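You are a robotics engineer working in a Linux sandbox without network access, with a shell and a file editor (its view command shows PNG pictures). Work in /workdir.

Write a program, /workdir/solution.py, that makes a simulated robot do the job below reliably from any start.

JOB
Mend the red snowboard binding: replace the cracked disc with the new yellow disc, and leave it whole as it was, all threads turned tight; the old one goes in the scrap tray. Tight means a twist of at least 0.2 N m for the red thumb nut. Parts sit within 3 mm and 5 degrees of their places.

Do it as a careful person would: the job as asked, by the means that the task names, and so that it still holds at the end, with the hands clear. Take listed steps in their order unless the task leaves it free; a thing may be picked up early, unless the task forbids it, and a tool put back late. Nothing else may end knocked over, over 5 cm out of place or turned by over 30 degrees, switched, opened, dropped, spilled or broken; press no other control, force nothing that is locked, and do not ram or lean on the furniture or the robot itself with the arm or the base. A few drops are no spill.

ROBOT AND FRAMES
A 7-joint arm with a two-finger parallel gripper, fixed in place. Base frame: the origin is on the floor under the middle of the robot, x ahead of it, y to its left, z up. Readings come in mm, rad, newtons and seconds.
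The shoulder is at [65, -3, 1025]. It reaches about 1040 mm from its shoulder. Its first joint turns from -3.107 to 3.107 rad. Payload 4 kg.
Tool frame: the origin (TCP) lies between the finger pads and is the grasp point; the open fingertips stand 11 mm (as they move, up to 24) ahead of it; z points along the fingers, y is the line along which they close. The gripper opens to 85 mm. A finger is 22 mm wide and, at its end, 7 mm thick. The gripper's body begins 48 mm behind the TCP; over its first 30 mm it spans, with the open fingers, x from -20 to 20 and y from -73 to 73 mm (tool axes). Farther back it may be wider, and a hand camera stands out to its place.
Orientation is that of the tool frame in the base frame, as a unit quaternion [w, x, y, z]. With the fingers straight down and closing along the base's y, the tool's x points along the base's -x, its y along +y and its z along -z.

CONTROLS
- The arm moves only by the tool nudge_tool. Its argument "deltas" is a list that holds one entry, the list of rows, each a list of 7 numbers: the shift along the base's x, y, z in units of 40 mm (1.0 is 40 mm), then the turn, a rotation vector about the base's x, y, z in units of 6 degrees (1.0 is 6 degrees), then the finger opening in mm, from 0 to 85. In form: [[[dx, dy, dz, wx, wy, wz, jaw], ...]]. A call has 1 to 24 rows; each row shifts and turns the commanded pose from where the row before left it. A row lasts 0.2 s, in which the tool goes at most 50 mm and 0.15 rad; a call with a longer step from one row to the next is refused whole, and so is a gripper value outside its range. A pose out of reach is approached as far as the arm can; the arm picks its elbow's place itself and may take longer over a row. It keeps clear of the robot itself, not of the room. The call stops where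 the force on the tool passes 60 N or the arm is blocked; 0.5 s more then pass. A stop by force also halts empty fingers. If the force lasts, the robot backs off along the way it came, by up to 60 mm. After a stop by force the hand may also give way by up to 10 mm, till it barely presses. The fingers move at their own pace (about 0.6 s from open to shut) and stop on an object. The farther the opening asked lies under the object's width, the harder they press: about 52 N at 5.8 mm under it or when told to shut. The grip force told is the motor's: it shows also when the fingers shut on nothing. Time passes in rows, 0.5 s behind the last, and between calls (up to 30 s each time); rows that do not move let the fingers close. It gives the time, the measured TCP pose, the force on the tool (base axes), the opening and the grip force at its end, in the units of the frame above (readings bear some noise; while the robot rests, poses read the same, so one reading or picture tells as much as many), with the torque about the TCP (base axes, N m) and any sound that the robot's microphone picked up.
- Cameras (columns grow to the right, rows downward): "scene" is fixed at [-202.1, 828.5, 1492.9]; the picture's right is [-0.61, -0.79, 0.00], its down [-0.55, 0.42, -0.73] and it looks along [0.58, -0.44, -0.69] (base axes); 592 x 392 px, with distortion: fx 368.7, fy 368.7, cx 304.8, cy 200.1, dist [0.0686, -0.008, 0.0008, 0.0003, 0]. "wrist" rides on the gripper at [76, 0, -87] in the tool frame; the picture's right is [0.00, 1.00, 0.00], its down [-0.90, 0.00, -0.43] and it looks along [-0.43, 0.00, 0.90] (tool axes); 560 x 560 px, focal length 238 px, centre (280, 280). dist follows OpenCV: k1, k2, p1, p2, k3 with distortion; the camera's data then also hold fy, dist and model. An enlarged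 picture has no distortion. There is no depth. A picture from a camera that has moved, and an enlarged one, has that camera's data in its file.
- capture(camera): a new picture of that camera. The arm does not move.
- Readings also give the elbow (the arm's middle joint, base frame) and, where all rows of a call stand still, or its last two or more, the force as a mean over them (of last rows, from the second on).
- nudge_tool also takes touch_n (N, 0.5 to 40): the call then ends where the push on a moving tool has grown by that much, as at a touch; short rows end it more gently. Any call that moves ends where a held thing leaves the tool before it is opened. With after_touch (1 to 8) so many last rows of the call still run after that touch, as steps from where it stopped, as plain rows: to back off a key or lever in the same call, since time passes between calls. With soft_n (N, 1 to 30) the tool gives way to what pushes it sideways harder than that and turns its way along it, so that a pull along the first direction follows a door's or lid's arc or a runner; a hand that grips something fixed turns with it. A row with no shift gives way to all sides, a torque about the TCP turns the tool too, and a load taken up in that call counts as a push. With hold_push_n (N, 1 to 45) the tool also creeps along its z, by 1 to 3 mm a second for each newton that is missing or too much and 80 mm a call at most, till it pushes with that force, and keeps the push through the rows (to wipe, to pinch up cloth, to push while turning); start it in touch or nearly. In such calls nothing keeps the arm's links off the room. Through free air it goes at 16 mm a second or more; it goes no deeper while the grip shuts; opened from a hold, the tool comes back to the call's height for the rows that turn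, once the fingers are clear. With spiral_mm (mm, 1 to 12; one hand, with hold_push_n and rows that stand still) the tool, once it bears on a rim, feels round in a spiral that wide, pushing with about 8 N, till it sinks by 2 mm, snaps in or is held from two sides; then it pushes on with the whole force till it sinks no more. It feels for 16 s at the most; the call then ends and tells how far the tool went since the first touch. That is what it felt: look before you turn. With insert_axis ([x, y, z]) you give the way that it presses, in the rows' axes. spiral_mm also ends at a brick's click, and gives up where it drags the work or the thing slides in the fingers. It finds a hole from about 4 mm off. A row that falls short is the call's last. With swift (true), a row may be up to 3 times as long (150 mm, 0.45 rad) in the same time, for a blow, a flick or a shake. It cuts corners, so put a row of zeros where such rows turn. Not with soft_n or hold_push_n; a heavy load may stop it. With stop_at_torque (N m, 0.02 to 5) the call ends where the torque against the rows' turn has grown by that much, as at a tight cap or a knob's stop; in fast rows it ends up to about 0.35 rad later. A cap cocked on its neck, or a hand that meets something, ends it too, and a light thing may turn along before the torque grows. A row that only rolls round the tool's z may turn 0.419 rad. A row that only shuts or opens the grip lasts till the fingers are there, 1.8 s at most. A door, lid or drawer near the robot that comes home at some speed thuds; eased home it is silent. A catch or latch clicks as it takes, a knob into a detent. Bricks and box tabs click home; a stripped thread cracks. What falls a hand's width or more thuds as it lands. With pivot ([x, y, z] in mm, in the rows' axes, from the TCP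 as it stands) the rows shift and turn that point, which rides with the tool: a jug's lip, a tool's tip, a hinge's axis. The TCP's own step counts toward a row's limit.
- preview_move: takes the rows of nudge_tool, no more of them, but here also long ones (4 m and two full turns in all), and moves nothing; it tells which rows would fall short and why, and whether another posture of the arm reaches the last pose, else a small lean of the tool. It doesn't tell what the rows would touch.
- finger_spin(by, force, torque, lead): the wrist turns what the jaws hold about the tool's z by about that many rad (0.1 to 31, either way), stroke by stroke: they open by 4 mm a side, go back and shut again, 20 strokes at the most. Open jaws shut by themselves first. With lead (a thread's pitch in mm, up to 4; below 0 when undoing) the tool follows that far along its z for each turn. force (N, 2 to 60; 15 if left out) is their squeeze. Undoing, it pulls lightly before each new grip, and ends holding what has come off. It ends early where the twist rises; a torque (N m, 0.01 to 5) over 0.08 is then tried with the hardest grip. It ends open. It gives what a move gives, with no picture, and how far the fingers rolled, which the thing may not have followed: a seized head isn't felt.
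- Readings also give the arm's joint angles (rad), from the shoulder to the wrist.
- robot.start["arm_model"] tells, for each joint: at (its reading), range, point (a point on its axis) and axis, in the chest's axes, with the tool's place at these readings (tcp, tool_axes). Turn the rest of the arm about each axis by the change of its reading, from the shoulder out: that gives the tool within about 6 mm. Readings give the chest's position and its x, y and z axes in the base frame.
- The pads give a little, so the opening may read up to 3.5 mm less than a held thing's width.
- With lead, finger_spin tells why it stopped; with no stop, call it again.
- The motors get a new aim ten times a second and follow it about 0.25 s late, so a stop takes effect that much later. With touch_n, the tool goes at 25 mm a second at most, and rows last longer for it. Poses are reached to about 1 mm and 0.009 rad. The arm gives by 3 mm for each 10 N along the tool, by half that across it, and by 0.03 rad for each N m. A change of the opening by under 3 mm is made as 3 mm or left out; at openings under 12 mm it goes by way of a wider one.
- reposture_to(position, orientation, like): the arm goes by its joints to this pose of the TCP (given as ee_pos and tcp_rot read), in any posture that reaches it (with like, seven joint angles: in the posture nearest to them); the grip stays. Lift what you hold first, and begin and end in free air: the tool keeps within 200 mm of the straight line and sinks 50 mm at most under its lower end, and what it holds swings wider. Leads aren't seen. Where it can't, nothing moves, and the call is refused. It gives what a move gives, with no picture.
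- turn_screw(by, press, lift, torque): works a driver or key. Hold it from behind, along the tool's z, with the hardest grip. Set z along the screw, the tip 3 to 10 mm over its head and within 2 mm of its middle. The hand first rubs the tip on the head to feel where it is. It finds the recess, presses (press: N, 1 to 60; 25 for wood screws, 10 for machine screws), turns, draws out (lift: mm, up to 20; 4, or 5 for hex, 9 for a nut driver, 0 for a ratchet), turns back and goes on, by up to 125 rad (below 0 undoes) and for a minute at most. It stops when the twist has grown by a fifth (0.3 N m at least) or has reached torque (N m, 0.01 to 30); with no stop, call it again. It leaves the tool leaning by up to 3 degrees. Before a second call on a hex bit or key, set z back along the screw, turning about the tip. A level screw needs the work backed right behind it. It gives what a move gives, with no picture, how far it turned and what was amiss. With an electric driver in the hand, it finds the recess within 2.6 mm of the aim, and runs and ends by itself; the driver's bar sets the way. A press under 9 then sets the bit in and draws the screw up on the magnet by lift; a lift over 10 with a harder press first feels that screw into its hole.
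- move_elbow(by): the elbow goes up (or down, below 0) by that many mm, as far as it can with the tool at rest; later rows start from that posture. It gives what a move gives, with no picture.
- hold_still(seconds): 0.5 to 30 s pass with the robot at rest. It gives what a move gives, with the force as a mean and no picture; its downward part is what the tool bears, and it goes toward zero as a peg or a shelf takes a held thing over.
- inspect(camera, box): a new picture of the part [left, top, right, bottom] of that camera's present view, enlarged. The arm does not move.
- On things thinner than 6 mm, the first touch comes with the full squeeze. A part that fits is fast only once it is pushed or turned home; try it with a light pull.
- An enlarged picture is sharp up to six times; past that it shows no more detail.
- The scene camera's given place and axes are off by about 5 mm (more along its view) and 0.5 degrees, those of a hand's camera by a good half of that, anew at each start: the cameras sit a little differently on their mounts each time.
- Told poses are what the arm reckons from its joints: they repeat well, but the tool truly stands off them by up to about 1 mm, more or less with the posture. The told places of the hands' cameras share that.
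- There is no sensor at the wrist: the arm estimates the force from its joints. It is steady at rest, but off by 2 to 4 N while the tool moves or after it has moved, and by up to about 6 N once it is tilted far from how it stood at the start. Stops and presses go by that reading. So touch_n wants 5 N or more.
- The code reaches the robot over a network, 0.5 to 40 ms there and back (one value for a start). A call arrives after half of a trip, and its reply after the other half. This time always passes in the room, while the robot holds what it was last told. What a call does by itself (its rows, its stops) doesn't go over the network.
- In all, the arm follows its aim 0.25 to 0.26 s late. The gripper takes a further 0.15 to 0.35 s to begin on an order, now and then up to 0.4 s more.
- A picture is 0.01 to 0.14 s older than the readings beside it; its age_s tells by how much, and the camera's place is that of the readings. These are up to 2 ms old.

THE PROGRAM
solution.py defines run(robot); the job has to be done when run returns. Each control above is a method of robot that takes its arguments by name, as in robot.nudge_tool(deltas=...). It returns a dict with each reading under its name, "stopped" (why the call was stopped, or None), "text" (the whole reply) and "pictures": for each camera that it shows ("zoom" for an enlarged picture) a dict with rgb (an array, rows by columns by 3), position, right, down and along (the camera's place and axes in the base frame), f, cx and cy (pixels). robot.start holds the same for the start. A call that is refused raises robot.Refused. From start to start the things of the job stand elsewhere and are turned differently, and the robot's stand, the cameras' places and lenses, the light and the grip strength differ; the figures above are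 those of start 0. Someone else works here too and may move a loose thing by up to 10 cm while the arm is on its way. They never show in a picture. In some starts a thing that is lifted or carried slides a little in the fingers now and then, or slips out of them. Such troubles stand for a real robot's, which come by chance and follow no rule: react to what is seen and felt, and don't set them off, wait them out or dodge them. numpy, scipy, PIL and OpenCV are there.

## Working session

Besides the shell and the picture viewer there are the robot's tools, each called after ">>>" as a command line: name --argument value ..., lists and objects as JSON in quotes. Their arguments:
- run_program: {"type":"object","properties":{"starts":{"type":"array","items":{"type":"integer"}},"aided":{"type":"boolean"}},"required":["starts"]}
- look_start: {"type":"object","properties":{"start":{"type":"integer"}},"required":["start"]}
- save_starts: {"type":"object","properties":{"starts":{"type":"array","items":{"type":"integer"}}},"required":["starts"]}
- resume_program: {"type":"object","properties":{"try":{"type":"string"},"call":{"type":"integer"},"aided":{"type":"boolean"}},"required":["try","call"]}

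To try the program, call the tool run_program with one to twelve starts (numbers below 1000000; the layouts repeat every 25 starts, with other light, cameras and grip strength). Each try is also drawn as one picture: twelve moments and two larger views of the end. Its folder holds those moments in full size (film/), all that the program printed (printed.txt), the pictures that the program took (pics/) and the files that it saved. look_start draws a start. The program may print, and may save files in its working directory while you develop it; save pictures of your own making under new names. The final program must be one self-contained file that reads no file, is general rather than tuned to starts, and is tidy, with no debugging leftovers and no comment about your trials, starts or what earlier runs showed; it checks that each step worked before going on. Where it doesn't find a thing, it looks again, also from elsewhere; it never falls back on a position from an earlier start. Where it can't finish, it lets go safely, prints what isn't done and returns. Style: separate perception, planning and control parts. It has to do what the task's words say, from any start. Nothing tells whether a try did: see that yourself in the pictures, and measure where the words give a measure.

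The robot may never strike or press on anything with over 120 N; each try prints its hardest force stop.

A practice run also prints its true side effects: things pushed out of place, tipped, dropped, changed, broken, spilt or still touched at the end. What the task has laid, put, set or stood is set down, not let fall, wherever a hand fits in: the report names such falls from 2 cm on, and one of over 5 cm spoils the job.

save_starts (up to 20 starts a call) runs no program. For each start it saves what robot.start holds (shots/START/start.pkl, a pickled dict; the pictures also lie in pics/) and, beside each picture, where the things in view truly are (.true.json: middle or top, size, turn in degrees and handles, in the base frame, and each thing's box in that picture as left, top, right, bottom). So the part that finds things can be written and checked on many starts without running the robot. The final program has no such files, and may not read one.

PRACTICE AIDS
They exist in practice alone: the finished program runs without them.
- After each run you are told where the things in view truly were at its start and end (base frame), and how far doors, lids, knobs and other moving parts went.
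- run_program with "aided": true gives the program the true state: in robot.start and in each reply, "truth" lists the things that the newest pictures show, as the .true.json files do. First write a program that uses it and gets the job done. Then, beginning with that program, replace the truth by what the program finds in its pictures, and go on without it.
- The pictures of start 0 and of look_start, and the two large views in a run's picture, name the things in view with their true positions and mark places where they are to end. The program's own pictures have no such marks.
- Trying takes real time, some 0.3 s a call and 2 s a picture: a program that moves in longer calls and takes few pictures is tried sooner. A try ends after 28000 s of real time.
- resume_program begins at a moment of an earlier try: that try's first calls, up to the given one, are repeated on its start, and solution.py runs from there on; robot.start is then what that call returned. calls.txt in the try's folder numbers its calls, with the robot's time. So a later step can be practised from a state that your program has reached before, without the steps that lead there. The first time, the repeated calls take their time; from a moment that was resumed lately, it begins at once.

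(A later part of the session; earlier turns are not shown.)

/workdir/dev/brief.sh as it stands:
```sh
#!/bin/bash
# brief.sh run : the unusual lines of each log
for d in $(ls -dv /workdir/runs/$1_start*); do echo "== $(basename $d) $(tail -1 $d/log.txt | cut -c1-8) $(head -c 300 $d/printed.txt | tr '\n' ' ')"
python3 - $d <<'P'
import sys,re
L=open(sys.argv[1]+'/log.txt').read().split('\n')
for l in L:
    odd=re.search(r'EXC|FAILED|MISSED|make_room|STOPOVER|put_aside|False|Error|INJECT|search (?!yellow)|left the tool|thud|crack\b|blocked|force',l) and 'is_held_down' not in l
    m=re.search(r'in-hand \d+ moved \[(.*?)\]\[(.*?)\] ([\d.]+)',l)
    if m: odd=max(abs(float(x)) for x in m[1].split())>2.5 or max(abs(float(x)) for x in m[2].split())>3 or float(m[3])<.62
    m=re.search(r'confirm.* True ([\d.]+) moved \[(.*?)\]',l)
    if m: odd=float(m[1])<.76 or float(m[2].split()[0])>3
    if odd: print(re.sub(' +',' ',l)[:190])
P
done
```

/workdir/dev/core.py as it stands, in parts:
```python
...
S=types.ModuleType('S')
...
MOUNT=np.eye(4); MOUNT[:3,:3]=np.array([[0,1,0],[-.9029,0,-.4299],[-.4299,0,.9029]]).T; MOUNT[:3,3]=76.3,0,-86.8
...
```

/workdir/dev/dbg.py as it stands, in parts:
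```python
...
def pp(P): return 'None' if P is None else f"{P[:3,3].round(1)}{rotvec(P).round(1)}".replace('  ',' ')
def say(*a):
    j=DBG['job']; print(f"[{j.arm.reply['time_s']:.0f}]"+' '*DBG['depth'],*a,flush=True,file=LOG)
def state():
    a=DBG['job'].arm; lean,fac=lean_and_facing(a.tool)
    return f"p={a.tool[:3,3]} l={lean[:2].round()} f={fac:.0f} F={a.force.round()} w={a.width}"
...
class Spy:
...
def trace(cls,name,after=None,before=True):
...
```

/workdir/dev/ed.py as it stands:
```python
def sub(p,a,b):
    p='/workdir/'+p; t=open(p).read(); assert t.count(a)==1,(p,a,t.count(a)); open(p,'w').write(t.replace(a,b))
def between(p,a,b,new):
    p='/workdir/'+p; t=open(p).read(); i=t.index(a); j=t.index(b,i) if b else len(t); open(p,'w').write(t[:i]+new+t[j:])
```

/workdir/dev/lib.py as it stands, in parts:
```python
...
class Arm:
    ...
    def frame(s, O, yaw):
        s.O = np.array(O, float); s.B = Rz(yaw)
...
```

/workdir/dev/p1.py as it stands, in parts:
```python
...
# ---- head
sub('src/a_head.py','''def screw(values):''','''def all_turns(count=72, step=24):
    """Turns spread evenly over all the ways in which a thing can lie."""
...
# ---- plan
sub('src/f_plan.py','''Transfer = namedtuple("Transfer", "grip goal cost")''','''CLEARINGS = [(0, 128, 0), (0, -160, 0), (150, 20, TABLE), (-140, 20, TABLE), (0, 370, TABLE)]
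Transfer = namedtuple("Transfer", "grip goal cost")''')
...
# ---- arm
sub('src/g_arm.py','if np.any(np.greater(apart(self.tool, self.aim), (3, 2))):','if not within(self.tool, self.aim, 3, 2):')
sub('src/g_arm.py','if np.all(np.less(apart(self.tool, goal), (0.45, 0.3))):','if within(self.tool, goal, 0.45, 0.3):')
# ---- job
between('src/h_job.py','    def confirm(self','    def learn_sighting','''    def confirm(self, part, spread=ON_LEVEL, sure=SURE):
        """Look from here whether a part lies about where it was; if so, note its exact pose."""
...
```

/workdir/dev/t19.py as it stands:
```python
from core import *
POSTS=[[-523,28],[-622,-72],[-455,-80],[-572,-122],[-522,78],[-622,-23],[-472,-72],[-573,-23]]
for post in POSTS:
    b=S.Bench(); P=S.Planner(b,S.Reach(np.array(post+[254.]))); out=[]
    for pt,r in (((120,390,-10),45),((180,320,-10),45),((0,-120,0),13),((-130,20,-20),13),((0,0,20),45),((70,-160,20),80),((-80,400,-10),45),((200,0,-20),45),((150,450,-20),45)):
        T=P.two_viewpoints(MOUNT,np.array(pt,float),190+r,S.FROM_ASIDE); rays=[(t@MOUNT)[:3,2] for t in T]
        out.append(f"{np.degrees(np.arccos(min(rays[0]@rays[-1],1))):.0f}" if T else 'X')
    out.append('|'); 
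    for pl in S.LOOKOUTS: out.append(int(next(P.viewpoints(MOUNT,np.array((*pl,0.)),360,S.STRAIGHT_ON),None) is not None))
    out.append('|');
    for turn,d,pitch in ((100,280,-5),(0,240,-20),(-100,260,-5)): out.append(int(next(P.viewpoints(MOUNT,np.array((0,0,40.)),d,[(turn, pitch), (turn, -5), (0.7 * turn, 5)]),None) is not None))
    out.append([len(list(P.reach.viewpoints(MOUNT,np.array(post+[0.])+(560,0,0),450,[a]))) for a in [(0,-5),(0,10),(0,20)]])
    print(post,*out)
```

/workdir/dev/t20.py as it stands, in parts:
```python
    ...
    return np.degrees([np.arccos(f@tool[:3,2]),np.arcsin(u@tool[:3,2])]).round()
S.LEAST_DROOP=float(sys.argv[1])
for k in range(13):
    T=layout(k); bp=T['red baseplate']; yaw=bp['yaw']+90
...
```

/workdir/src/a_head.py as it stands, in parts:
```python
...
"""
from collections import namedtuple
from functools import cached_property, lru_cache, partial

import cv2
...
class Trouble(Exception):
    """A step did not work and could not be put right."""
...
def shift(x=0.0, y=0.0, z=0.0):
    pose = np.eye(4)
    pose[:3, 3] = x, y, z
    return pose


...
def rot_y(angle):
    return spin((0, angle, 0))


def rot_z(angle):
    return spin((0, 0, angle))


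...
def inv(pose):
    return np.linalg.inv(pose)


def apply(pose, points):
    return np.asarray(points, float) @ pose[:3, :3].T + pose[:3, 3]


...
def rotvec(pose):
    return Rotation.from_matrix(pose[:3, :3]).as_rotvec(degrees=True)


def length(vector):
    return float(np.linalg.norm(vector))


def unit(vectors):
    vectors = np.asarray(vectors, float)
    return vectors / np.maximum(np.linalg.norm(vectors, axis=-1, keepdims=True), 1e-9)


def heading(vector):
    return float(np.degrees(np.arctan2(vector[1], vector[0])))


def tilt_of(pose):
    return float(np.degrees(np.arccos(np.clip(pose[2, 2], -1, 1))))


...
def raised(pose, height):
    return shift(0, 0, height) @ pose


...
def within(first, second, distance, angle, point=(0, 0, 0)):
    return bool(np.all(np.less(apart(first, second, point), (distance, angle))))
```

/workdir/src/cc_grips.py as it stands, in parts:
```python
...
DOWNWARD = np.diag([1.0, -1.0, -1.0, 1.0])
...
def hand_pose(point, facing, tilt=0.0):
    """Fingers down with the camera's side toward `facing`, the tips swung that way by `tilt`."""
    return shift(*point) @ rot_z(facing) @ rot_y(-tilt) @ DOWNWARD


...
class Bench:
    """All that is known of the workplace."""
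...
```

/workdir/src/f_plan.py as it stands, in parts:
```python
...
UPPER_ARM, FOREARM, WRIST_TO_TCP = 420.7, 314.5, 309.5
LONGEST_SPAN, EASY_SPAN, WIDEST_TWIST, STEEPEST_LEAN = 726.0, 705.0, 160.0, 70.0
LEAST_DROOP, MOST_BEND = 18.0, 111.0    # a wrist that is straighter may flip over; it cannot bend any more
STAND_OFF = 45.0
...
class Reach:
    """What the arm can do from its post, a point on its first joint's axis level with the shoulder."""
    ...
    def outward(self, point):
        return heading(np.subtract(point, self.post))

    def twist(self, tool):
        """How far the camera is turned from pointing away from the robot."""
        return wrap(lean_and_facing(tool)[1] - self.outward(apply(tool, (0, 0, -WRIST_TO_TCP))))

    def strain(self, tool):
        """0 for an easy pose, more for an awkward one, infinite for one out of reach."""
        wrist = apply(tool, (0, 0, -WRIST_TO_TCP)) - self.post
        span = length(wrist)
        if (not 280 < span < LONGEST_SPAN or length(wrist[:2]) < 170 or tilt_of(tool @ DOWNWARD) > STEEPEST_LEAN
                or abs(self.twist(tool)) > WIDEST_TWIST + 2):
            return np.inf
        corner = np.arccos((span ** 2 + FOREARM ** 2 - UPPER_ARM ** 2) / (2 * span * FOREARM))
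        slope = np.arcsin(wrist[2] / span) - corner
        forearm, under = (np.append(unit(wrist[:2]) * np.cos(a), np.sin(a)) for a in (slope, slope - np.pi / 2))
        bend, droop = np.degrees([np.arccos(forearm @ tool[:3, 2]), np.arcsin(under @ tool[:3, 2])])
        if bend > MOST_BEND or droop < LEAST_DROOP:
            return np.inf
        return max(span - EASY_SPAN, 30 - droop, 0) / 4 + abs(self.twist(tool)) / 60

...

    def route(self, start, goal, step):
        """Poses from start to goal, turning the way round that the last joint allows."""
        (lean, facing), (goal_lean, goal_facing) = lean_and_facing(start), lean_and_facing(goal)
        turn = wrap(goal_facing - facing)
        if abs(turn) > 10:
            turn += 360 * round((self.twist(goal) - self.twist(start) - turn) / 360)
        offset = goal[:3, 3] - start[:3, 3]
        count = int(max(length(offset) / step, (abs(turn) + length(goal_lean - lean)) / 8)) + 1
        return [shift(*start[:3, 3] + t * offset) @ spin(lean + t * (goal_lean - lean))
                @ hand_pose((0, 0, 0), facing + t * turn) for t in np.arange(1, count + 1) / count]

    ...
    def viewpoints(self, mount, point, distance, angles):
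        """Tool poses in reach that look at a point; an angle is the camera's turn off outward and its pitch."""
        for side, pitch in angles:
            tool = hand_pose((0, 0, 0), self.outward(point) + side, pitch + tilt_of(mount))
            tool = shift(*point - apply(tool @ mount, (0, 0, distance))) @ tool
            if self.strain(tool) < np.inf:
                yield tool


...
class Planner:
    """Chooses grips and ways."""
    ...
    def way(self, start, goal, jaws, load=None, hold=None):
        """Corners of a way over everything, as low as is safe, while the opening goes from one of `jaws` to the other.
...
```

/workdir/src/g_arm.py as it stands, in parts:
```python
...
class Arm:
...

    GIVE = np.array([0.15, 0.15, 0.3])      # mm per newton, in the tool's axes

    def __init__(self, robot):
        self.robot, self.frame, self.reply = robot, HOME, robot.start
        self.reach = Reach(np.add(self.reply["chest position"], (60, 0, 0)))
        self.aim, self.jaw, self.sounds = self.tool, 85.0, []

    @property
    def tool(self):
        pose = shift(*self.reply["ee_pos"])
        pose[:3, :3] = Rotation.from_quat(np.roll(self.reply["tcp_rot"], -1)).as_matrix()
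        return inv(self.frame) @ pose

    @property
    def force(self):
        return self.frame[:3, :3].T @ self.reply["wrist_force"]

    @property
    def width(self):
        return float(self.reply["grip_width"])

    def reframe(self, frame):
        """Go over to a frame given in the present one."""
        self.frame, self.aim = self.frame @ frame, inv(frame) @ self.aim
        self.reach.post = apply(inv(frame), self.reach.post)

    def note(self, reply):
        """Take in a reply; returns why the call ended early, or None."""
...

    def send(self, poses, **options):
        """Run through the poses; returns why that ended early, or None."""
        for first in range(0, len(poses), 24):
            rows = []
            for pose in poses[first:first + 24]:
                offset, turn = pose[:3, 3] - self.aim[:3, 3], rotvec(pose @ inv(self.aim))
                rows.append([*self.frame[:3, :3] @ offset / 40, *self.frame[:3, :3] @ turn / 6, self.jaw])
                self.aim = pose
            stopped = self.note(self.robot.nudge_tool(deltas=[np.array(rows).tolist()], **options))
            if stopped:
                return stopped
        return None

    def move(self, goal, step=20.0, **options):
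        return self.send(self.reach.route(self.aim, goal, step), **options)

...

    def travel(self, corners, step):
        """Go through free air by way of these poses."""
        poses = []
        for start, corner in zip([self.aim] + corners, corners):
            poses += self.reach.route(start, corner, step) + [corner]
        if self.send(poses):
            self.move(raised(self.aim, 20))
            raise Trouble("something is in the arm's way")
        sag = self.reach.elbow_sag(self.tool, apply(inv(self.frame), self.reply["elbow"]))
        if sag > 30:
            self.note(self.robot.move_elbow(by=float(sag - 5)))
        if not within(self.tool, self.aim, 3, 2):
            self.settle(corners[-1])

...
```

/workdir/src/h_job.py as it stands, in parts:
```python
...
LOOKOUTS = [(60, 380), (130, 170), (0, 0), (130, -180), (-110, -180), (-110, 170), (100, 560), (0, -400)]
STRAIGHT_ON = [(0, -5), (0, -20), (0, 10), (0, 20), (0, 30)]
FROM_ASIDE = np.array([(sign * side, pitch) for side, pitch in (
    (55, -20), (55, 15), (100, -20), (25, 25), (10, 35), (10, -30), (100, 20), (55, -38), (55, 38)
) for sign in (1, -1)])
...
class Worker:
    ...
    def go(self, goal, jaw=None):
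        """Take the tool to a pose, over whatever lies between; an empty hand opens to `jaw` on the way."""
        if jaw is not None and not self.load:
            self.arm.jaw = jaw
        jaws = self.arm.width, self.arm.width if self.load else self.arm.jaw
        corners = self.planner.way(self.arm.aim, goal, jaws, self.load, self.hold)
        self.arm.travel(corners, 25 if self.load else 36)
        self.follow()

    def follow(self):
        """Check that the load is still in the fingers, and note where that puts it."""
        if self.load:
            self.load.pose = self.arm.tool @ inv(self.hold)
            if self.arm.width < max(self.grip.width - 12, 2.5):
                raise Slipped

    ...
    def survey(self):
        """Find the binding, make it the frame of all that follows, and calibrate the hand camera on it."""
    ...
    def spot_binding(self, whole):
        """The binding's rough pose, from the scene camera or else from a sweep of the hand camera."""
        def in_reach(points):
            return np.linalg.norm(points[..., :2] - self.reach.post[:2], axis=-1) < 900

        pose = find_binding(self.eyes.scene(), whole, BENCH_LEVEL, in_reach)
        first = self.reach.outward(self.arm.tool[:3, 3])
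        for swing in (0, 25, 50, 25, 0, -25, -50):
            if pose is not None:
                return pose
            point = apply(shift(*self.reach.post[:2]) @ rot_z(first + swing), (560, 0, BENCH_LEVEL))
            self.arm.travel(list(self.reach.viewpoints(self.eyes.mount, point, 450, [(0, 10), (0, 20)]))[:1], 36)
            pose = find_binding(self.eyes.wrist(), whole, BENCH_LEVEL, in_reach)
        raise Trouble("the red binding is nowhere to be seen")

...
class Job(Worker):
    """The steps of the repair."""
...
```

```bash
cd /workdir/dev; python3 - <<'P'
from ed import *
between('src/f_plan.py','    def strain(self, tool):\n        """0 for','    def route(','''    def wrist_angles(self, tool):
        """How far the wrist is bent with the elbow up: in all, and downward from the forearm."""
        wrist = apply(tool, (0, 0, -WRIST_TO_TCP)) - self.post
        span = length(wrist)
        corner = np.arccos((span ** 2 + FOREARM ** 2 - UPPER_ARM ** 2) / (2 * span * FOREARM))
        slope = np.arcsin(wrist[2] / span) - corner
        forearm, under = (np.append(unit(wrist[:2]) * np.cos(a), np.sin(a)) for a in (slope, slope - np.pi / 2))
        return np.degrees([np.arccos(forearm @ tool[:3, 2]), np.arcsin(under @ tool[:3, 2])])

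    def strain(self, tool, least_droop=-8):
        """0 for an easy pose, more for an awkward one, infinite for one out of reach."""
        wrist = apply(tool, (0, 0, -WRIST_TO_TCP)) - self.post
        if (not 280 < length(wrist) < LONGEST_SPAN or length(wrist[:2]) < 170
                or tilt_of(tool @ DOWNWARD) > STEEPEST_LEAN or abs(self.twist(tool)) > WIDEST_TWIST + 2):
            return np.inf
        bend, droop = self.wrist_angles(tool)
        if bend > MOST_BEND or droop < least_droop:
            return np.inf
        return max(length(wrist) - EASY_SPAN, 1.5 * SAFE_DROOP - droop, 0) / 4 + abs(self.twist(tool)) / 60

    def haven(self, tool):
        """A pose high up, with the wrist nearly straight, at which the arm can change its posture."""
        side = rot_z(self.outward(apply(tool, (0, 0, -WRIST_TO_TCP))))
        return (shift(*self.post) @ side @ shift(430, 0, 390) @ rot_y(-62)
                @ hand_pose((0, 0, -WRIST_TO_TCP), np.clip(self.twist(tool), -WIDEST_TWIST, WIDEST_TWIST)))

''')
sub('src/f_plan.py','LEAST_DROOP, MOST_BEND = 18.0, 111.0    # a wrist that is straighter may flip over; it cannot bend any more','SAFE_DROOP, MOST_BEND = 18.0, 111.0     # a wrist that is straighter may flip over; it cannot bend any more')
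sub('src/f_plan.py','''            if self.strain(tool) < np.inf:
                yield tool''','''            if self.strain(tool, SAFE_DROOP) < np.inf:
                yield tool''')
sub('dev/t20.py','S.LEAST_DROOP=float(sys.argv[1])\n','')
P
python3 t20.py; python3 t19.py; sed 's/^for post/S.SAFE_DROOP=-90\nfor post/' t19.py > /tmp/t19b.py; cp /tmp/t19b.py t19b.py; python3 t19b.py; rm t19b.py
```

```text
0 [-523.   28.] [193. 170.] ['high 8 w6 [72. 59.][67. 58.]', 'crac 8 w30 [47. 47.][52. 52.]', 'yell 37 w80 [57. 57.][47. 45.]']
1 [-472.  -72.] [183. 247.] ['high 7 w6 [59. 49.][54. 46.]', 'crac 20 w30 [25. 25.][57. 57.]', 'yell 38 w80 [57. 57.][40. 38.]']
2 [-472.  -72.] [221. 327.] ['high 7 w6 [59. 49.][54. 46.]', 'crac 8 w30 [42. 42.][59. 59.]', 'yell 40 w30 [51. 43.][89. 87.]']
3 [-455.  -80.] [116. 488.] ['high 7 w6 [57. 47.][53. 45.]', 'crac 8 w30 [40. 40.][57. 57.]', 'yell 54 w80 [56. 55.][41. 34.]']
4 [-522.   78.] [182. 320.] ['high 8 w6 [76. 62.][72. 63.]', 'crac 8 w30 [48. 48.][47. 47.]', 'yell 20 w30 [69. 68.][31. 31.]']
5 [-572. -122.] [127. 361.] ['high 7 w6 [69. 58.][58. 48.]', 'crac 19 w30 [38. 38.][57. 57.]', 'yell 64 w80 [54. 49.][56. 41.]']
6 [-622.  -23.] [164. 311.] ['high 16 w6 [80. 57.][73. 54.]', 'crac 18 w30 [43. 43.][55. 55.]', 'yell 60 w80 [44. 43.][68. 52.]']
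7 [-573.  -23.] [179. 391.] ['high 7 w6 [75. 61.][66. 56.]', 'crac 8 w30 [54. 54.][64. 64.]', 'yell 49 w30 [50. 47.][ 2. -2.]']
8 [-573.  -23.] [128. 388.] ['high 7 w6 [75. 61.][66. 56.]', 'crac 8 w30 [54. 54.][64. 64.]', 'yell 33 w30 [57. 56.][18. 18.]']
9 [-472.  -72.] [196. 327.] ['high 7 w6 [59. 49.][54. 46.]', 'crac 8 w30 [42. 42.][57. 57.]', 'yell 34 w30 [60. 56.][8. 7.]']
10 [-572.  -73.] [167. 318.] ['high 7 w6 [72. 59.][62. 52.]', 'crac 8 w30 [54. 54.][71. 71.]', 'yell 40 w30 [53. 52.][10.  9.]']
11 [-622.  -72.] [107. 375.] ['high 10 w6 [82. 65.][66. 56.]', 'crac 18 w30 [44. 44.][57. 57.]', 'yell 43 w30 [40. 40.][7. 6.]']
12 [-572.  -73.] [146. 444.] ['high 7 w6 [72. 59.][62. 52.]', 'crac 8 w30 [54. 54.][71. 71.]', 'yell 68 w80 [39. 38.][62. 43.]']
[-523, 28] 45 45 39 62 33 33 33 61 45 | 1 1 1 1 1 1 1 1 | 1 1 1 [1, 1, 0]
[-622, -72] 61 X 39 32 33 45 45 0 X | 1 1 1 1 1 1 1 1 | 1 1 1 [1, 1, 0]
[-455, -80] 45 45 39 37 33 33 33 33 45 | 1 1 1 1 1 1 1 1 | 1 1 1 [1, 1, 0]
[-572, -122] 61 0 39 37 33 33 45 0 X | 1 1 1 1 1 1 1 1 | 1 1 1 [1, 1, 0]
[-522, 78] 33 45 39 45 33 33 33 45 45 | 1 1 1 1 1 1 1 1 | 1 1 1 [1, 1, 0]
[-622, -23] 61 0 39 32 33 45 33 61 X | 1 1 1 1 1 1 1 1 | 1 1 1 [1, 1, 0]
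[-472, -72] 45 45 39 36 33 33 33 33 45 | 1 1 1 1 1 1 1 1 | 1 1 1 [1, 1, 0]
[-573, -23] 45 45 39 32 33 33 33 61 61 | 1 1 1 1 1 1 1 1 | 1 1 1 [1, 1, 0]
[-523, 28] 27 27 39 42 33 33 33 61 27 | 1 1 1 1 1 1 1 1 | 1 1 1 [1, 1, 1]
[-622, -72] 41 21 39 32 33 27 27 0 21 | 1 1 1 1 1 1 1 1 | 1 1 1 [1, 1, 1]
[-455, -80] 27 27 39 35 33 33 33 33 27 | 1 1 1 1 1 1 1 1 | 1 1 1 [1, 1, 1]
[-572, -122] 41 41 39 35 33 33 27 0 21 | 1 1 1 1 1 1 1 1 | 1 1 1 [1, 1, 1]
[-522, 78] 33 27 39 32 33 33 33 61 27 | 1 1 1 1 1 1 1 1 | 1 1 1 [1, 1, 1]
[-622, -23] 41 41 39 32 33 27 33 61 21 | 1 1 1 1 1 1 1 1 | 1 1 1 [1, 1, 1]
[-472, -72] 27 27 39 42 33 33 33 33 27 | 1 1 1 1 1 1 1 1 | 1 1 1 [1, 1, 1]
[-573, -23] 27 27 39 32 33 33 33 61 41 | 1 1 1 1 1 1 1 1 | 1 1 1 [1, 1, 1]
```

```bash
cd /workdir/dev; cat > t21.py <<'P'
from core import *
for post,pt in (([-622,-72],(180,320,-10)),([-572,-73],(146,444,-10))):
  b=S.Bench(); P=S.Planner(b,S.Reach(np.array(post+[254.]))); print(np.hypot(pt[0]-post[0],pt[1]-post[1]))
  for dist in (235,315):
    print('dist',dist,'pitch',list(range(-50,51,5)))
    for side in (0,15,30,45,60,80,100,120,140,160):
        row=''
        for pitch in range(-50,51,5):
            tool=S.hand_pose((0,0,0),P.reach.outward(pt)+side,pitch+S.tilt_of(MOUNT)); tool=S.shift(*np.array(pt)-S.apply(tool@MOUNT,(0,0,dist)))@tool
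            ok=P.reach.strain(tool,-90)<np.inf
            row+=f"{P.reach.wrist_angles(tool)[1]:4.0f}" if ok else '   .'
        print(f'{side:4d}',row)
P
python3 t21.py
```

```text
892.6746327750105
dist 235 pitch [-50, -45, -40, -35, -30, -25, -20, -15, -10, -5, 0, 5, 10, 15, 20, 25, 30, 35, 40, 45, 50]
   0    .   .   .   .   .   .   .   .   .   .   .  50  35  21   9  -3 -15 -26 -38   .   .
  15    .   .   .   .   .   .   .   .   .   .   .  53  38  25  13   2  -9 -19 -29   .   .
  30    .   .   .   .   .   .   .   .   .   .   .   .  47  35  24  14   5  -3 -10   .   .
  45    .   .   .   .   .   .   .   .   .   .   .   .   .   .  40  31  23  17  11   .   .
  60    .   .   .   .   .   .   .   .   .   .   .   .   .   .   .   .   .   .   .   .   .
  80    .   .   .   .   .   .   .   .   .   .   .   .   .   .   .   .   .   .   .   .   .
 100    .   .   .   .   .   .   .   .   .   .   .   .   .   .   .   .   .   .   .   .   .
 120    .   .   .   .   .   .   .   .   .   .   .   .   .   .   .   .   .   .   .   .   .
 140    .   .   .   .   .   .   .   .   .   .   .   .   .   .   .   .   .   .   .   .   .
 160   60   .   .   .   .   .   .   .   .   .   .   .   .   .   .   .   .   .   .   .   .
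dist 315 pitch [-50, -45, -40, -35, -30, -25, -20, -15, -10, -5, 0, 5, 10, 15, 20, 25, 30, 35, 40, 45, 50]
   0    .   .   .   .   .   .   .   .   .   .   .  61  42  28  14   1 -12 -25 -38   .   .
  15    .   .   .   .   .   .   .   .   .   .   .  64  45  31  18   6  -6 -17 -28   .   .
  30    .   .   .   .   .   .   .   .   .   .   .   .  54  40  28  18   9   0  -8   .   .
  45    .   .   .   .   .   .   .   .   .   .   .   .   .   .  43  34  26  19  13   .   .
  60    .   .   .   .   .   .   .   .   .   .   .   .   .   .   .   .   .   .   .   .   .
  80    .   .   .   .   .   .   .   .   .   .   .   .   .   .   .   .   .   .   .   .   .
 100    .   .   .   .   .   .   .   .   .   .   .   .   .   .   .   .   .   .   .   .   .
 120    .   .   .   .   .   .   .   .   .   .   .   .   .   .   .   .   .   .   .   .   .
 140    .   .   .   .   .   .   .   .   .   .   .   .   .   .   .   .   .   .   .   .   .
 160   54  70   .   .   .   .   .   .   .   .   .   .   .   .   .   .   .   .   .   .   .
884.7672010195677
dist 235 pitch [-50, -45, -40, -35, -30, -25, -20, -15, -10, -5, 0, 5, 10, 15, 20, 25, 30, 35, 40, 45, 50]
   0    .   .   .   .   .   .   .   .   .   .   .  48  33  20   8  -4 -16 -28 -39   .   .
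  15    .   .   .   .   .   .   .   .   .   .   .  51  36  24  12   1 -10 -20 -30   .   .
  30    .   .   .   .   .   .   .   .   .   .   .   .  45  33  23  13   4  -4 -11   .   .
  45    .   .   .   .   .   .   .   .   .   .   .   .   .   .  38  30  22  16  10   .   .
  60    .   .   .   .   .   .   .   .   .   .   .   .   .   .   .   .   .   .   .   .   .
  80    .   .   .   .   .   .   .   .   .   .   .   .   .   .   .   .   .   .   .   .   .
 100    .   .   .   .   .   .   .   .   .   .   .   .   .   .   .   .   .   .   .   .   .
 120    .   .   .   .   .   .   .   .   .   .   .   .   .   .   .   .   .   .   .   .   .
 140    .   .   .   .   .   .   .   .   .   .   .   .   .   .   .   .   .   .   .   .   .
 160   58   .   .   .   .   .   .   .   .   .   .   .   .   .   .   .   .   .   .   .   .
dist 315 pitch [-50, -45, -40, -35, -30, -25, -20, -15, -10, -5, 0, 5, 10, 15, 20, 25, 30, 35, 40, 45, 50]
   0    .   .   .   .   .   .   .   .   .   .   .  58  41  27  13  -0 -13 -26 -40   .   .
  15    .   .   .   .   .   .   .   .   .   .   .  61  44  30  17   5  -7 -18 -29   .   .
  30    .   .   .   .   .   .   .   .   .   .   .   .  52  39  27  17   8  -1  -8   .   .
  45    .   .   .   .   .   .   .   .   .   .   .   .   .   .  41  33  25  18  12   .   .
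  60    .   .   .   .   .   .   .   .   .   .   .   .   .   .   .   .   .   .   .   .   .
  80    .   .   .   .   .   .   .   .   .   .   .   .   .   .   .   .   .   .   .   .   .
 100    .   .   .   .   .   .   .   .   .   .   .   .   .   .   .   .   .   .   .   .   .
 120    .   .   .   .   .   .   .   .   .   .   .   .   .   .   .   .   .   .   .   .   .
 140   67   .   .   .   .   .   .   .   .   .   .   .   .   .   .   .   .   .   .   .   .
 160   52  68   .   .   .   .   .   .   .   .   .   .   .   .   .   .   .   .   .   .   .
```

```bash
cd /workdir/dev; python3 - <<'P'
from ed import *
sub('src/h_job.py','(55, -20), (55, 15), (100, -20), (25, 25), (10, 35), (10, -30), (100, 20), (55, -38), (55, 38)','(55, -20), (55, 15), (100, -20), (40, 25), (10, -30), (100, 20), (55, -38), (55, 38), (10, 10)')
sub('src/h_job.py','STRAIGHT_ON = [(0, -5), (0, -20), (0, 10), (0, 20), (0, 30)]','STRAIGHT_ON = [(0, -5), (0, -20), (0, 10), (40, 25), (-40, 25)]')
sub('src/h_job.py','point, 450, [(0, 10), (0, 20)]))[:1], 36)','point, 450, [(0, 10), (0, -5)]))[:1], 36)')
between('src/h_job.py','''        jaws = self.arm.width, self.arm.width if self.load else self.arm.jaw
''','    def follow(','''        if self.arm.is_tangled or not self.arm.can_travel(self.way_to(goal)):
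            self.arm.travel(self.way_to(self.reach.haven(self.arm.aim)), 25)
            self.arm.untangle()
        self.arm.travel(self.way_to(goal), 25 if self.load else 36)
        self.follow()
        if not within(self.arm.tool, goal, 10, 6):
            raise Trouble("the arm does not get where it has to go")

    def way_to(self, goal):
        jaws = self.arm.width, self.arm.width if self.load else self.arm.jaw
        return self.planner.way(self.arm.aim, goal, jaws, self.load, self.hold)

''')
between('src/g_arm.py','    def send(self','    def move(self','''    def deltas(self, poses):
        """The rows that lead from the present aim through the poses."""
        rows = []
        for last, pose in zip([self.aim] + poses, poses):
            offset, turn = pose[:3, 3] - last[:3, 3], rotvec(pose @ inv(last))
            rows.append([*self.frame[:3, :3] @ offset / 40, *self.frame[:3, :3] @ turn / 6, self.jaw])
        return [np.array(rows).tolist()]

    def send(self, poses, **options):
        """Run through the poses; returns why that ended early, or None."""
        for first in range(0, len(poses), 24):
            batch = poses[first:first + 24]
            deltas, self.aim = self.deltas(batch), batch[-1]
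            stopped = self.note(self.robot.nudge_tool(deltas=deltas, **options))
            if stopped:
                return stopped
        return None

''')
between('src/g_arm.py','    def travel(self','        sag =','''    def path(self, corners, step):
        return [pose for start, corner in zip([self.aim] + corners, corners)
                for pose in self.reach.route(start, corner, step) + [corner]]

    def can_travel(self, corners):
        """Whether the arm, in its present posture, would get through all these poses."""
        poses = self.path(corners, 60)
        samples = poses[::-(len(poses) // 24 + 1)][::-1]
        return "would fall short" not in self.robot.preview_move(deltas=self.deltas(samples))["text"]

    def untangle(self):
        """Take the plain posture, with the elbow up and the wrist bent down, at the pose that the tool has."""
        outward = heading(self.frame[:3, :3] @ (self.tool[:3, 3] - self.reach.post))
        plain = np.radians([outward, 16, 0, 77, 0, 25, self.reach.twist(self.tool)]).tolist()
        with suppress(self.robot.Refused):
            self.note(self.robot.reposture_to(position=self.reply["ee_pos"], orientation=self.reply["tcp_rot"],
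                                              like=plain))
        self.aim = self.tool

    def travel(self, corners, step):
        """Go through free air by way of these poses."""
        if self.send(self.path(corners, step)):
            self.move(raised(self.aim, 20))
            raise Trouble("something is in the arm's way")
''')
sub('src/g_arm.py','''    def reframe(self''','''    @property
    def is_tangled(self):
        """Whether the shoulder or the wrist has gone over to its mirror posture."""
        _, shoulder, _, _, forearm, _, _ = np.degrees(self.reply["joint angles"])
        return shoulder < 0 or abs(forearm) > 100

    def reframe(self''')
sub('src/a_head.py','from collections import namedtuple\n','from collections import namedtuple\nfrom contextlib import suppress\n')
P
python3 t19.py; cat > e5.py <<'P'

def run(robot):
    robot=Spy(robot); j=Job(robot); a=j.arm
    J=lambda t: say(t,np.degrees(a.reply['joint angles']).round(),state())
    J('start'); j.survey(); J('surveyed')
    for tw,like7 in ((60,-120),(-90,90),(150,-30),(15,-165)):
        h=j.reach.haven(hand_pose((0,0,200),j.reach.outward((0,0,200))+tw)); j.go(h); J('haven')
        o=np.degrees(a.reply['joint angles'][0])
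        try:
            a.note(robot.reposture_to(position=a.reply['ee_pos'],orientation=a.reply['tcp_rot'],like=np.radians([o,16,0,77,170*(1 if like7<0 else -1),-25,like7]).tolist())); a.aim=a.tool
        except robot.Refused as e: say('refused',e)
        J('flipped')
        a.travel(j.way_to(hand_pose((0,0,220),j.reach.outward((0,0,200))+tw)),36); J('down')
        j.go(hand_pose((0,100,150),j.reach.outward((0,0,200))-tw)); J('gone')
trace(Arm,'untangle',lambda s,r:say('untangled',np.degrees(s.reply['joint angles']).round(),state()))
P
cat >> dbg.py <<'P'
trace(Arm,'untangle',lambda s,r:say('UNTANGLED',np.degrees(s.reply['joint angles']).round(),state()),False)
trace(Arm,'can_travel',lambda s,r,c:r or say('CANNOT TRAVEL',np.degrees(s.reply['joint angles']).round(),state(),pp(c[-1])),False)
P
sed -i '$d' e5.py; sed -i 's/EXC|FAILED|/EXC|UNTANGLED|CANNOT|FAILED|/' brief.sh; cd ..; dev/mk.sh dev/dbg.py dev/e5.py
```

```text
[-523, 28] 45 45 39 62 33 33 33 61 45 | 1 1 1 1 1 1 1 1 | 1 1 1 [1, 1, 0]
[-622, -72] 32 32 39 32 33 45 45 35 32 | 1 1 1 1 1 1 0 1 | 1 1 1 [1, 1, 0]
[-455, -80] 45 45 39 37 33 33 33 33 45 | 1 1 1 1 1 1 1 1 | 1 1 1 [1, 1, 0]
[-572, -122] 32 32 39 37 33 33 45 14 32 | 1 1 1 1 1 1 0 1 | 1 1 1 [1, 1, 0]
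[-522, 78] 33 45 39 45 33 33 33 45 45 | 1 1 1 1 1 1 1 1 | 1 1 1 [1, 1, 0]
[-622, -23] 32 32 39 32 33 45 33 61 32 | 1 1 1 1 1 1 1 1 | 1 1 1 [1, 1, 0]
[-472, -72] 45 45 39 36 33 33 33 33 45 | 1 1 1 1 1 1 1 1 | 1 1 1 [1, 1, 0]
[-573, -23] 45 45 39 32 33 33 33 61 32 | 1 1 1 1 1 1 1 1 | 1 1 1 [1, 1, 0]
```

>>> run_program --starts '[3,6]' --aided true

```text
start 3: the program ran to its end; ended at 185 s after 53 calls; force stops 0; side effects: none; picture: runs/025_start3/film.png
truly, at the start (base frame, mm): red baseplate middle [519.0, 80.0, 788.0], turned -90.0 degrees; yellow disc middle [631.0, 568.0, 748.0], turned -154.0 degrees; red-striped footbed middle [520.0, 80.0, 792.0], turned -90.0 degrees; red highback middle [583.0, 80.0, 849.0], turned -90.0 degrees; red strap middle [480.0, 80.0, 829.0], turned -90.0 degrees; cracked disc middle [515.0, 80.0, 781.0], turned -90.0 degrees; bind scrap top [440.0, 480.0, 744.0], turned -90.0 degrees; blue strap middle [480.0, -240.0, 829.0], turned -90.0 degrees; blue highback middle [583.0, -240.0, 849.0], turned -90.0 degrees; blue-striped footbed middle [519.0, -240.0, 792.0], turned -90.0 degrees; green disc middle [515.0, -240.0, 781.0], turned -90.0 degrees; blue baseplate middle [519.0, -240.0, 788.0], turned -90.0 degrees
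truly, at the end (base frame, mm): red baseplate middle [519.0, 80.0, 788.0], turned -90.0 degrees; yellow disc middle [631.0, 568.0, 748.0], turned -154.0 degrees; red-striped footbed middle [520.0, 80.0, 792.0], turned -90.0 degrees; red highback middle [583.0, 80.0, 849.0], turned -90.0 degrees; red strap middle [480.0, 80.0, 829.0], turned -90.0 degrees; cracked disc middle [515.0, 80.0, 781.0], turned -90.0 degrees; bind scrap top [440.0, 480.0, 744.0], turned -90.0 degrees; scrap tray middle [440.0, 480.0, 752.0], turned -90.0 degrees; leaflet middle [857.0, 276.0, 873.0], turned -88.0 degrees; blue strap middle [480.0, -240.0, 829.0], turned -90.0 degrees; blue highback middle [583.0, -240.0, 849.0], turned -90.0 degrees; blue-striped footbed middle [519.0, -240.0, 792.0], turned -90.0 degrees; blue baseplate middle [519.0, -240.0, 788.0], turned -90.0 degrees; green disc middle [515.0, -240.0, 781.0], turned -90.0 degrees

start 6: the program ran to its end; ended at 172 s after 52 calls; force stops 0; side effects: none; picture: runs/025_start6/film.png
truly, at the start (base frame, mm): red baseplate middle [487.0, 459.0, 788.0], turned -45.0 degrees; yellow disc middle [380.0, 792.0, 748.0], turned -98.0 degrees; red-striped footbed middle [487.0, 459.0, 792.0], turned -45.0 degrees; red highback middle [532.0, 504.0, 849.0], turned -45.0 degrees; red strap middle [460.0, 431.0, 829.0], turned -45.0 degrees; cracked disc middle [484.0, 456.0, 781.0], turned -45.0 degrees; bind scrap top [204.0, 701.0, 744.0], turned 140.0 degrees
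truly, at the end (base frame, mm): red baseplate middle [487.0, 459.0, 788.0], turned -45.0 degrees; yellow disc middle [380.0, 792.0, 748.0], turned -98.0 degrees; red-striped footbed middle [487.0, 459.0, 792.0], turned -45.0 degrees; red highback middle [532.0, 504.0, 849.0], turned -45.0 degrees; red strap middle [460.0, 431.0, 829.0], turned -45.0 degrees; cracked disc middle [484.0, 456.0, 781.0], turned -45.0 degrees; bind scrap top [204.0, 701.0, 744.0], turned 140.0 degrees; scrap tray middle [204.0, 701.0, 752.0], turned 140.0 degrees; leaflet middle [648.0, 815.0, 873.0], turned -52.0 degrees; blue strap middle [686.0, 205.0, 829.0], turned -45.0 degrees; blue highback middle [759.0, 278.0, 849.0], turned -45.0 degrees; blue-striped footbed middle [714.0, 233.0, 792.0], turned -45.0 degrees; blue baseplate middle [713.0, 233.0, 788.0], turned -45.0 degrees; green disc middle [711.0, 230.0, 781.0], turned -45.0 degrees
```

```bash
cd /workdir/runs; cut -c1-190 025_start3/log.txt; cut -c1-190 025_start6/log.txt | tail -n +8; cat 025_start*/printed.txt
```

```text
[0] start [-119.  -29.  -70.   86.  -28.  103. -135.] p=[ 375.6  -26.8 1147.6] l=[ 0. -0.] f=180 F=[0. 0. 0.] w=85.2
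[0] spots 001 [[551.0, 84.0, 838.0], [444.0, 185.0, 838.0]]
[5]  move_elbow {'by': 49.88678454263541} [-112.  -11.  -90.   86.  -11.   94. -159.]
[11] sag 24 [-150.  -25. -119.   75.  -55.   38. -121.] p=[ 247.5 -145.9  503.1] l=[ -6. -61.] f=-165 F=[-0.  1.  1.] w=85.2
[18] UNTANGLED [  -3.   16.    2.   76.   -2.   26. -158.] p=[ 247.3 -145.7  502.5] l=[ -5. -62.] f=-165 F=[-0.  0.  1.] w=85.2
[24] recognise 002 [10.  0. 68.] [ 3.2 -9.8 6.3][-0. -0. -0.3] 0.89 1s
[34]  move_elbow {'by': 78.27615975971574} [-24.  35. -32.  83.  -2.  73. 107.]
[37] calibrate 003 [-2.8 3.7 -1.1][-0. -0.  0.2] 0.94 post [-455.  -79.  253.] z 771.77 TRUTH-err [-0.3 -0.3  0.2] dyaw 0.1 tilt 0.0/0
[42]    ! stopped in row 13: F touch
[42] feel 21.5 p=[  -0.7 -119.2   24. ] l=[0. 0.] f=110 F=[ 0.  0. -1.] w=0.0
[43] calibrate 004 [-0.  0. -0.5][-0. -0.  0.1] 0.94 post [-455.  -79.  254.] z 771.28 TRUTH-err [-0.3 -0.3 -0.3] dyaw 0.2 tilt 0.0/0
[43] surveyed [-18.  37. -19. 101.  16.  44. 101.] p=[  -1.2 -119.    54.6] l=[0. 0.] f=110 F=[ 0.  0. -3.] w=0.0
[48] haven [  1.  17. -13.  76.  10.  26.  52.] p=[238.7  42.  499.2] l=[ 11. -61.] f=69 F=[-1.  1.  1.] w=0.0
[57] flipped [  30.   17.   28.   78.  157.  -26. -103.] p=[239.   42.3 499.6] l=[ 11. -62.] f=70 F=[-1.  1. -1.] w=0.0
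[60] down [  31.   25.   31.   88.  167.  -71. -108.] p=[ -0.8  -0.1 219.5] l=[-0.  0.] f=69 F=[ 0.  1. -0.] w=0.0
[73] UNTANGLED [ 9. 16. -1. 76.  1. 26. 59.] p=[238.1  41.3 499.7] l=[ 10. -61.] f=69 F=[-1.  1.  3.] w=0.0
[78] gone [ 36.  31.  23.  90. -14.  61. -60.] p=[ -0.5  99.6 150.3] l=[ 0. -0.] f=-50 F=[ 1.  0. -1.] w=0.0
[81] haven [ 30.  16.  29.  78. -23.  26. -73.] p=[237.7  40.5 497.5] l=[ 10. -62.] f=-80 F=[-1.  2.  0.] w=0.0
[89] flipped [ -18.   20.  -42.   76. -142.  -29.   62.] p=[237.9  40.5 497.2] l=[ 10. -62.] f=-80 F=[1. 3. 0.] w=0.0
[92] sag 20 [ -19.   30.  -45.   86. -158.  -73.   71.] p=[ -0.8  -0.6 220.4] l=[ 0. -0.] f=-80 F=[-0.  1.  1.] w=0.0
[92] down [ -19.   30.  -45.   86. -158.  -73.   71.] p=[ -0.8  -0.6 220.4] l=[ 0. -0.] f=-80 F=[-0.  1.  1.] w=0.0
[104] UNTANGLED [ 10.  16.   1.  77.  -2.  25. -88.] p=[238.9  40.9 499. ] l=[ 11. -61.] f=-80 F=[-0.  2.  2.] w=0.0
[111] sag 21 [ -1.  36. -38.  88.  24.  64.  58.] p=[ -0.1 100.8 149. ] l=[-0. -0.] f=100 F=[-0.  0. -2.] w=0.0
[111] gone [ -1.  36. -38.  88.  24.  64.  58.] p=[ -0.1 100.8 149. ] l=[-0. -0.] f=100 F=[-0.  0. -2.] w=0.0
[115] haven [-23.  23. -52.  76.  47.  32. 117.] p=[238.1  42.8 497.5] l=[ 10. -61.] f=160 F=[-2.  3.  0.] w=0.0
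[123] flipped [ 29.  16.  26.  78. 159. -26. -14.] p=[237.8  42.9 497.4] l=[ 10. -61.] f=160 F=[ 0.  2. -1.] w=0.0
[126] down [ 30.  25.  30.  88. 167. -70. -18.] p=[ -0.2  -0.1 220.6] l=[-0. -0.] f=160 F=[-0.  0. -0.] w=0.0
[138] UNTANGLED [  6.  16.  -5.  77.   4.  25. 147.] p=[238.7  40.3 499.5] l=[ 10. -62.] f=159 F=[1. 1. 1.] w=0.0
[149]  move_elbow {'by': 46.54972857627146} [  41.   33.   31.   89.  -18.   63. -146.]
[151] gone [  41.   33.   31.   89.  -18.   63. -146.] p=[ -0.1 100.9 150.3] l=[-0.  0.] f=-140 F=[ 1. -0. -2.] w=0.0
[158] haven [ 8. 16. -3. 77.  3. 25. 13.] p=[237.7  42.1 497.8] l=[ 11. -61.] f=25 F=[-2.  3. -1.] w=0.0
[166] flipped [  34.   17.   33.   78.  154.  -27. -145.] p=[237.9  42.4 498. ] l=[ 10. -61.] f=25 F=[1. 1. 1.] w=0.0
[170] down [  41.   28.   49.   89.  158.  -73. -145.] p=[ -0.1   0.  219.8] l=[ 0. -0.] f=25 F=[ 1.  2. -1.] w=0.0
[182] UNTANGLED [ 8. 16. -2. 76.  0. 26. 15.] p=[238.9  39.9 497.9] l=[ 11. -61.] f=25 F=[ 0.  4. -1.] w=0.0
[185] gone [ 24.  31.   3.  89.  -2.  60. -25.] p=[ -0.4  99.9 150.4] l=[-0. -0.] f=-5 F=[ 2. -1.  1.] w=0.0
[28] feel 22.3 p=[   0.  -120.6   24.7] l=[-0. -0.] f=-98 F=[0. 0. 1.] w=0.0
[29] calibrate 004 [0. 0. 0.3][-0. -0.1 0.1] 0.96 post [-624.  -20.  253.] z 772.38 TRUTH-err [ 1.3 -0.3  0.8] dyaw 0.2 tilt 0.0/0
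[29] surveyed [ 50.  57.  33.  61. -29.  69. -72.] p=[  -0.6 -119.7   54.7] l=[-0. -0.] f=-98 F=[-1.  0. -1.] w=0.0
[37] haven [45. 16. -3. 76.  3. 25. 58.] p=[ 79.4   2.7 497.1] l=[  2. -62.] f=62 F=[-2.  2. -0.] w=0.0
[46] flipped [  54.   16.   10.   77.  173.  -25. -115.] p=[ 79.5   3.2 497.3] l=[  2. -62.] f=62 F=[-2. -1. -1.] w=0.0
[49] down [  58.   49.   33.   45.  156.  -91. -109.] p=[ -0.6  -0.7 219.9] l=[-0.  0.] f=62 F=[-0. -0. -2.] w=0.0
[61] UNTANGLED [44. 16. -4. 76.  3. 26. 58.] p=[ 78.2   2.3 498.3] l=[  2. -62.] f=62 F=[-3. -0. -0.] w=0.0
[66] gone [ 64.  51.  22.  51. -17.  81. -60.] p=[  0.2  99.2 150.2] l=[ 0. -0.] f=-58 F=[-0. -1. -2.] w=0.0
[69] haven [ 68.  17.  30.  78. -24.  27. -72.] p=[ 80.3   1.7 497.3] l=[  2. -62.] f=-88 F=[-2.  1.  0.] w=0.0
[78] flipped [  39.   17.  -12.   76. -168.  -25.   81.] p=[ 80.6   1.9 497.2] l=[  1. -62.] f=-88 F=[ 0. -0. -1.] w=0.0
[80] down [  36.   51.  -33.   43. -155.  -91.   79.] p=[ -1.1   0.1 219.6] l=[-0.  0.] f=-88 F=[-1. -0. -0.] w=0.0
[92] UNTANGLED [ 48.  16.   1.  77.  -3.  25. -87.] p=[ 78.    3.  497.9] l=[  3. -62.] f=-88 F=[-1.  2.  2.] w=0.0
[100] sag 21 [ 43.  54. -35.  50.  28.  82.  68.] p=[ -0.1  99.  150.7] l=[ 0. -0.] f=92 F=[-2.  0. -1.] w=0.0
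[100] gone [ 43.  54. -35.  50.  28.  82.  68.] p=[ -0.1  99.  150.7] l=[ 0. -0.] f=92 F=[-2.  0. -1.] w=0.0
[104] haven [ 13.  23. -53.  75.  45.  32. 119.] p=[ 78.1   1.7 498.5] l=[  2. -62.] f=152 F=[-3.  0. -1.] w=0.0
[111] flipped [ 64.  16.  25.  77. 159. -27. -14.] p=[ 78.2   1.8 498.1] l=[  2. -62.] f=152 F=[-3. -1.  0.] w=0.0
[114] down [ 58.  49.  32.  45. 157. -91. -19.] p=[ -0.5  -0.  220. ] l=[ 0. -0.] f=152 F=[-1. -1. -1.] w=0.0
[126] UNTANGLED [ 44.  16.  -5.  76.   4.  26. 147.] p=[ 78.9   2.1 497.9] l=[  2. -62.] f=152 F=[-3. -0.  0.] w=0.0
[136]  move_elbow {'by': 39.36311948207245} [  70.   54.   40.   51.  -32.   84. -143.]
[138] sag 22 [  70.   54.   40.   51.  -32.   84. -143.] p=[  0.9 100.1 148.6] l=[0. 0.] f=-148 F=[-1. -2. -1.] w=0.0
[138] gone [  70.   54.   40.   51.  -32.   84. -143.] p=[  0.9 100.1 148.6] l=[0. 0.] f=-148 F=[-1. -2. -1.] w=0.0
[145] haven [51. 16.  5. 77. -3. 25. 17.] p=[ 80.6   3.3 496.8] l=[  2. -62.] f=16 F=[-2. -1. -1.] w=0.0
[154] flipped [  72.   17.   35.   78.  153.  -26. -145.] p=[ 80.4   3.4 497.3] l=[  2. -63.] f=17 F=[-2. -1.  0.] w=0.0
[157] down [  61.   50.   41.   45.  149.  -93. -151.] p=[  0.3  -0.4 219.2] l=[-0.  0.] f=17 F=[-0. -1. -0.] w=0.0
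[168] UNTANGLED [45. 16. -2. 77.  2. 25. 13.] p=[ 79.    2.2 497.9] l=[  2. -62.] f=17 F=[-3. -2. -1.] w=0.0
[172] gone [ 58.  51.   5.  50.  -4.  80. -22.] p=[ -0.3  99.  150.1] l=[0. 0.] f=-13 F=[-0. -0. -0.] w=0.0
```

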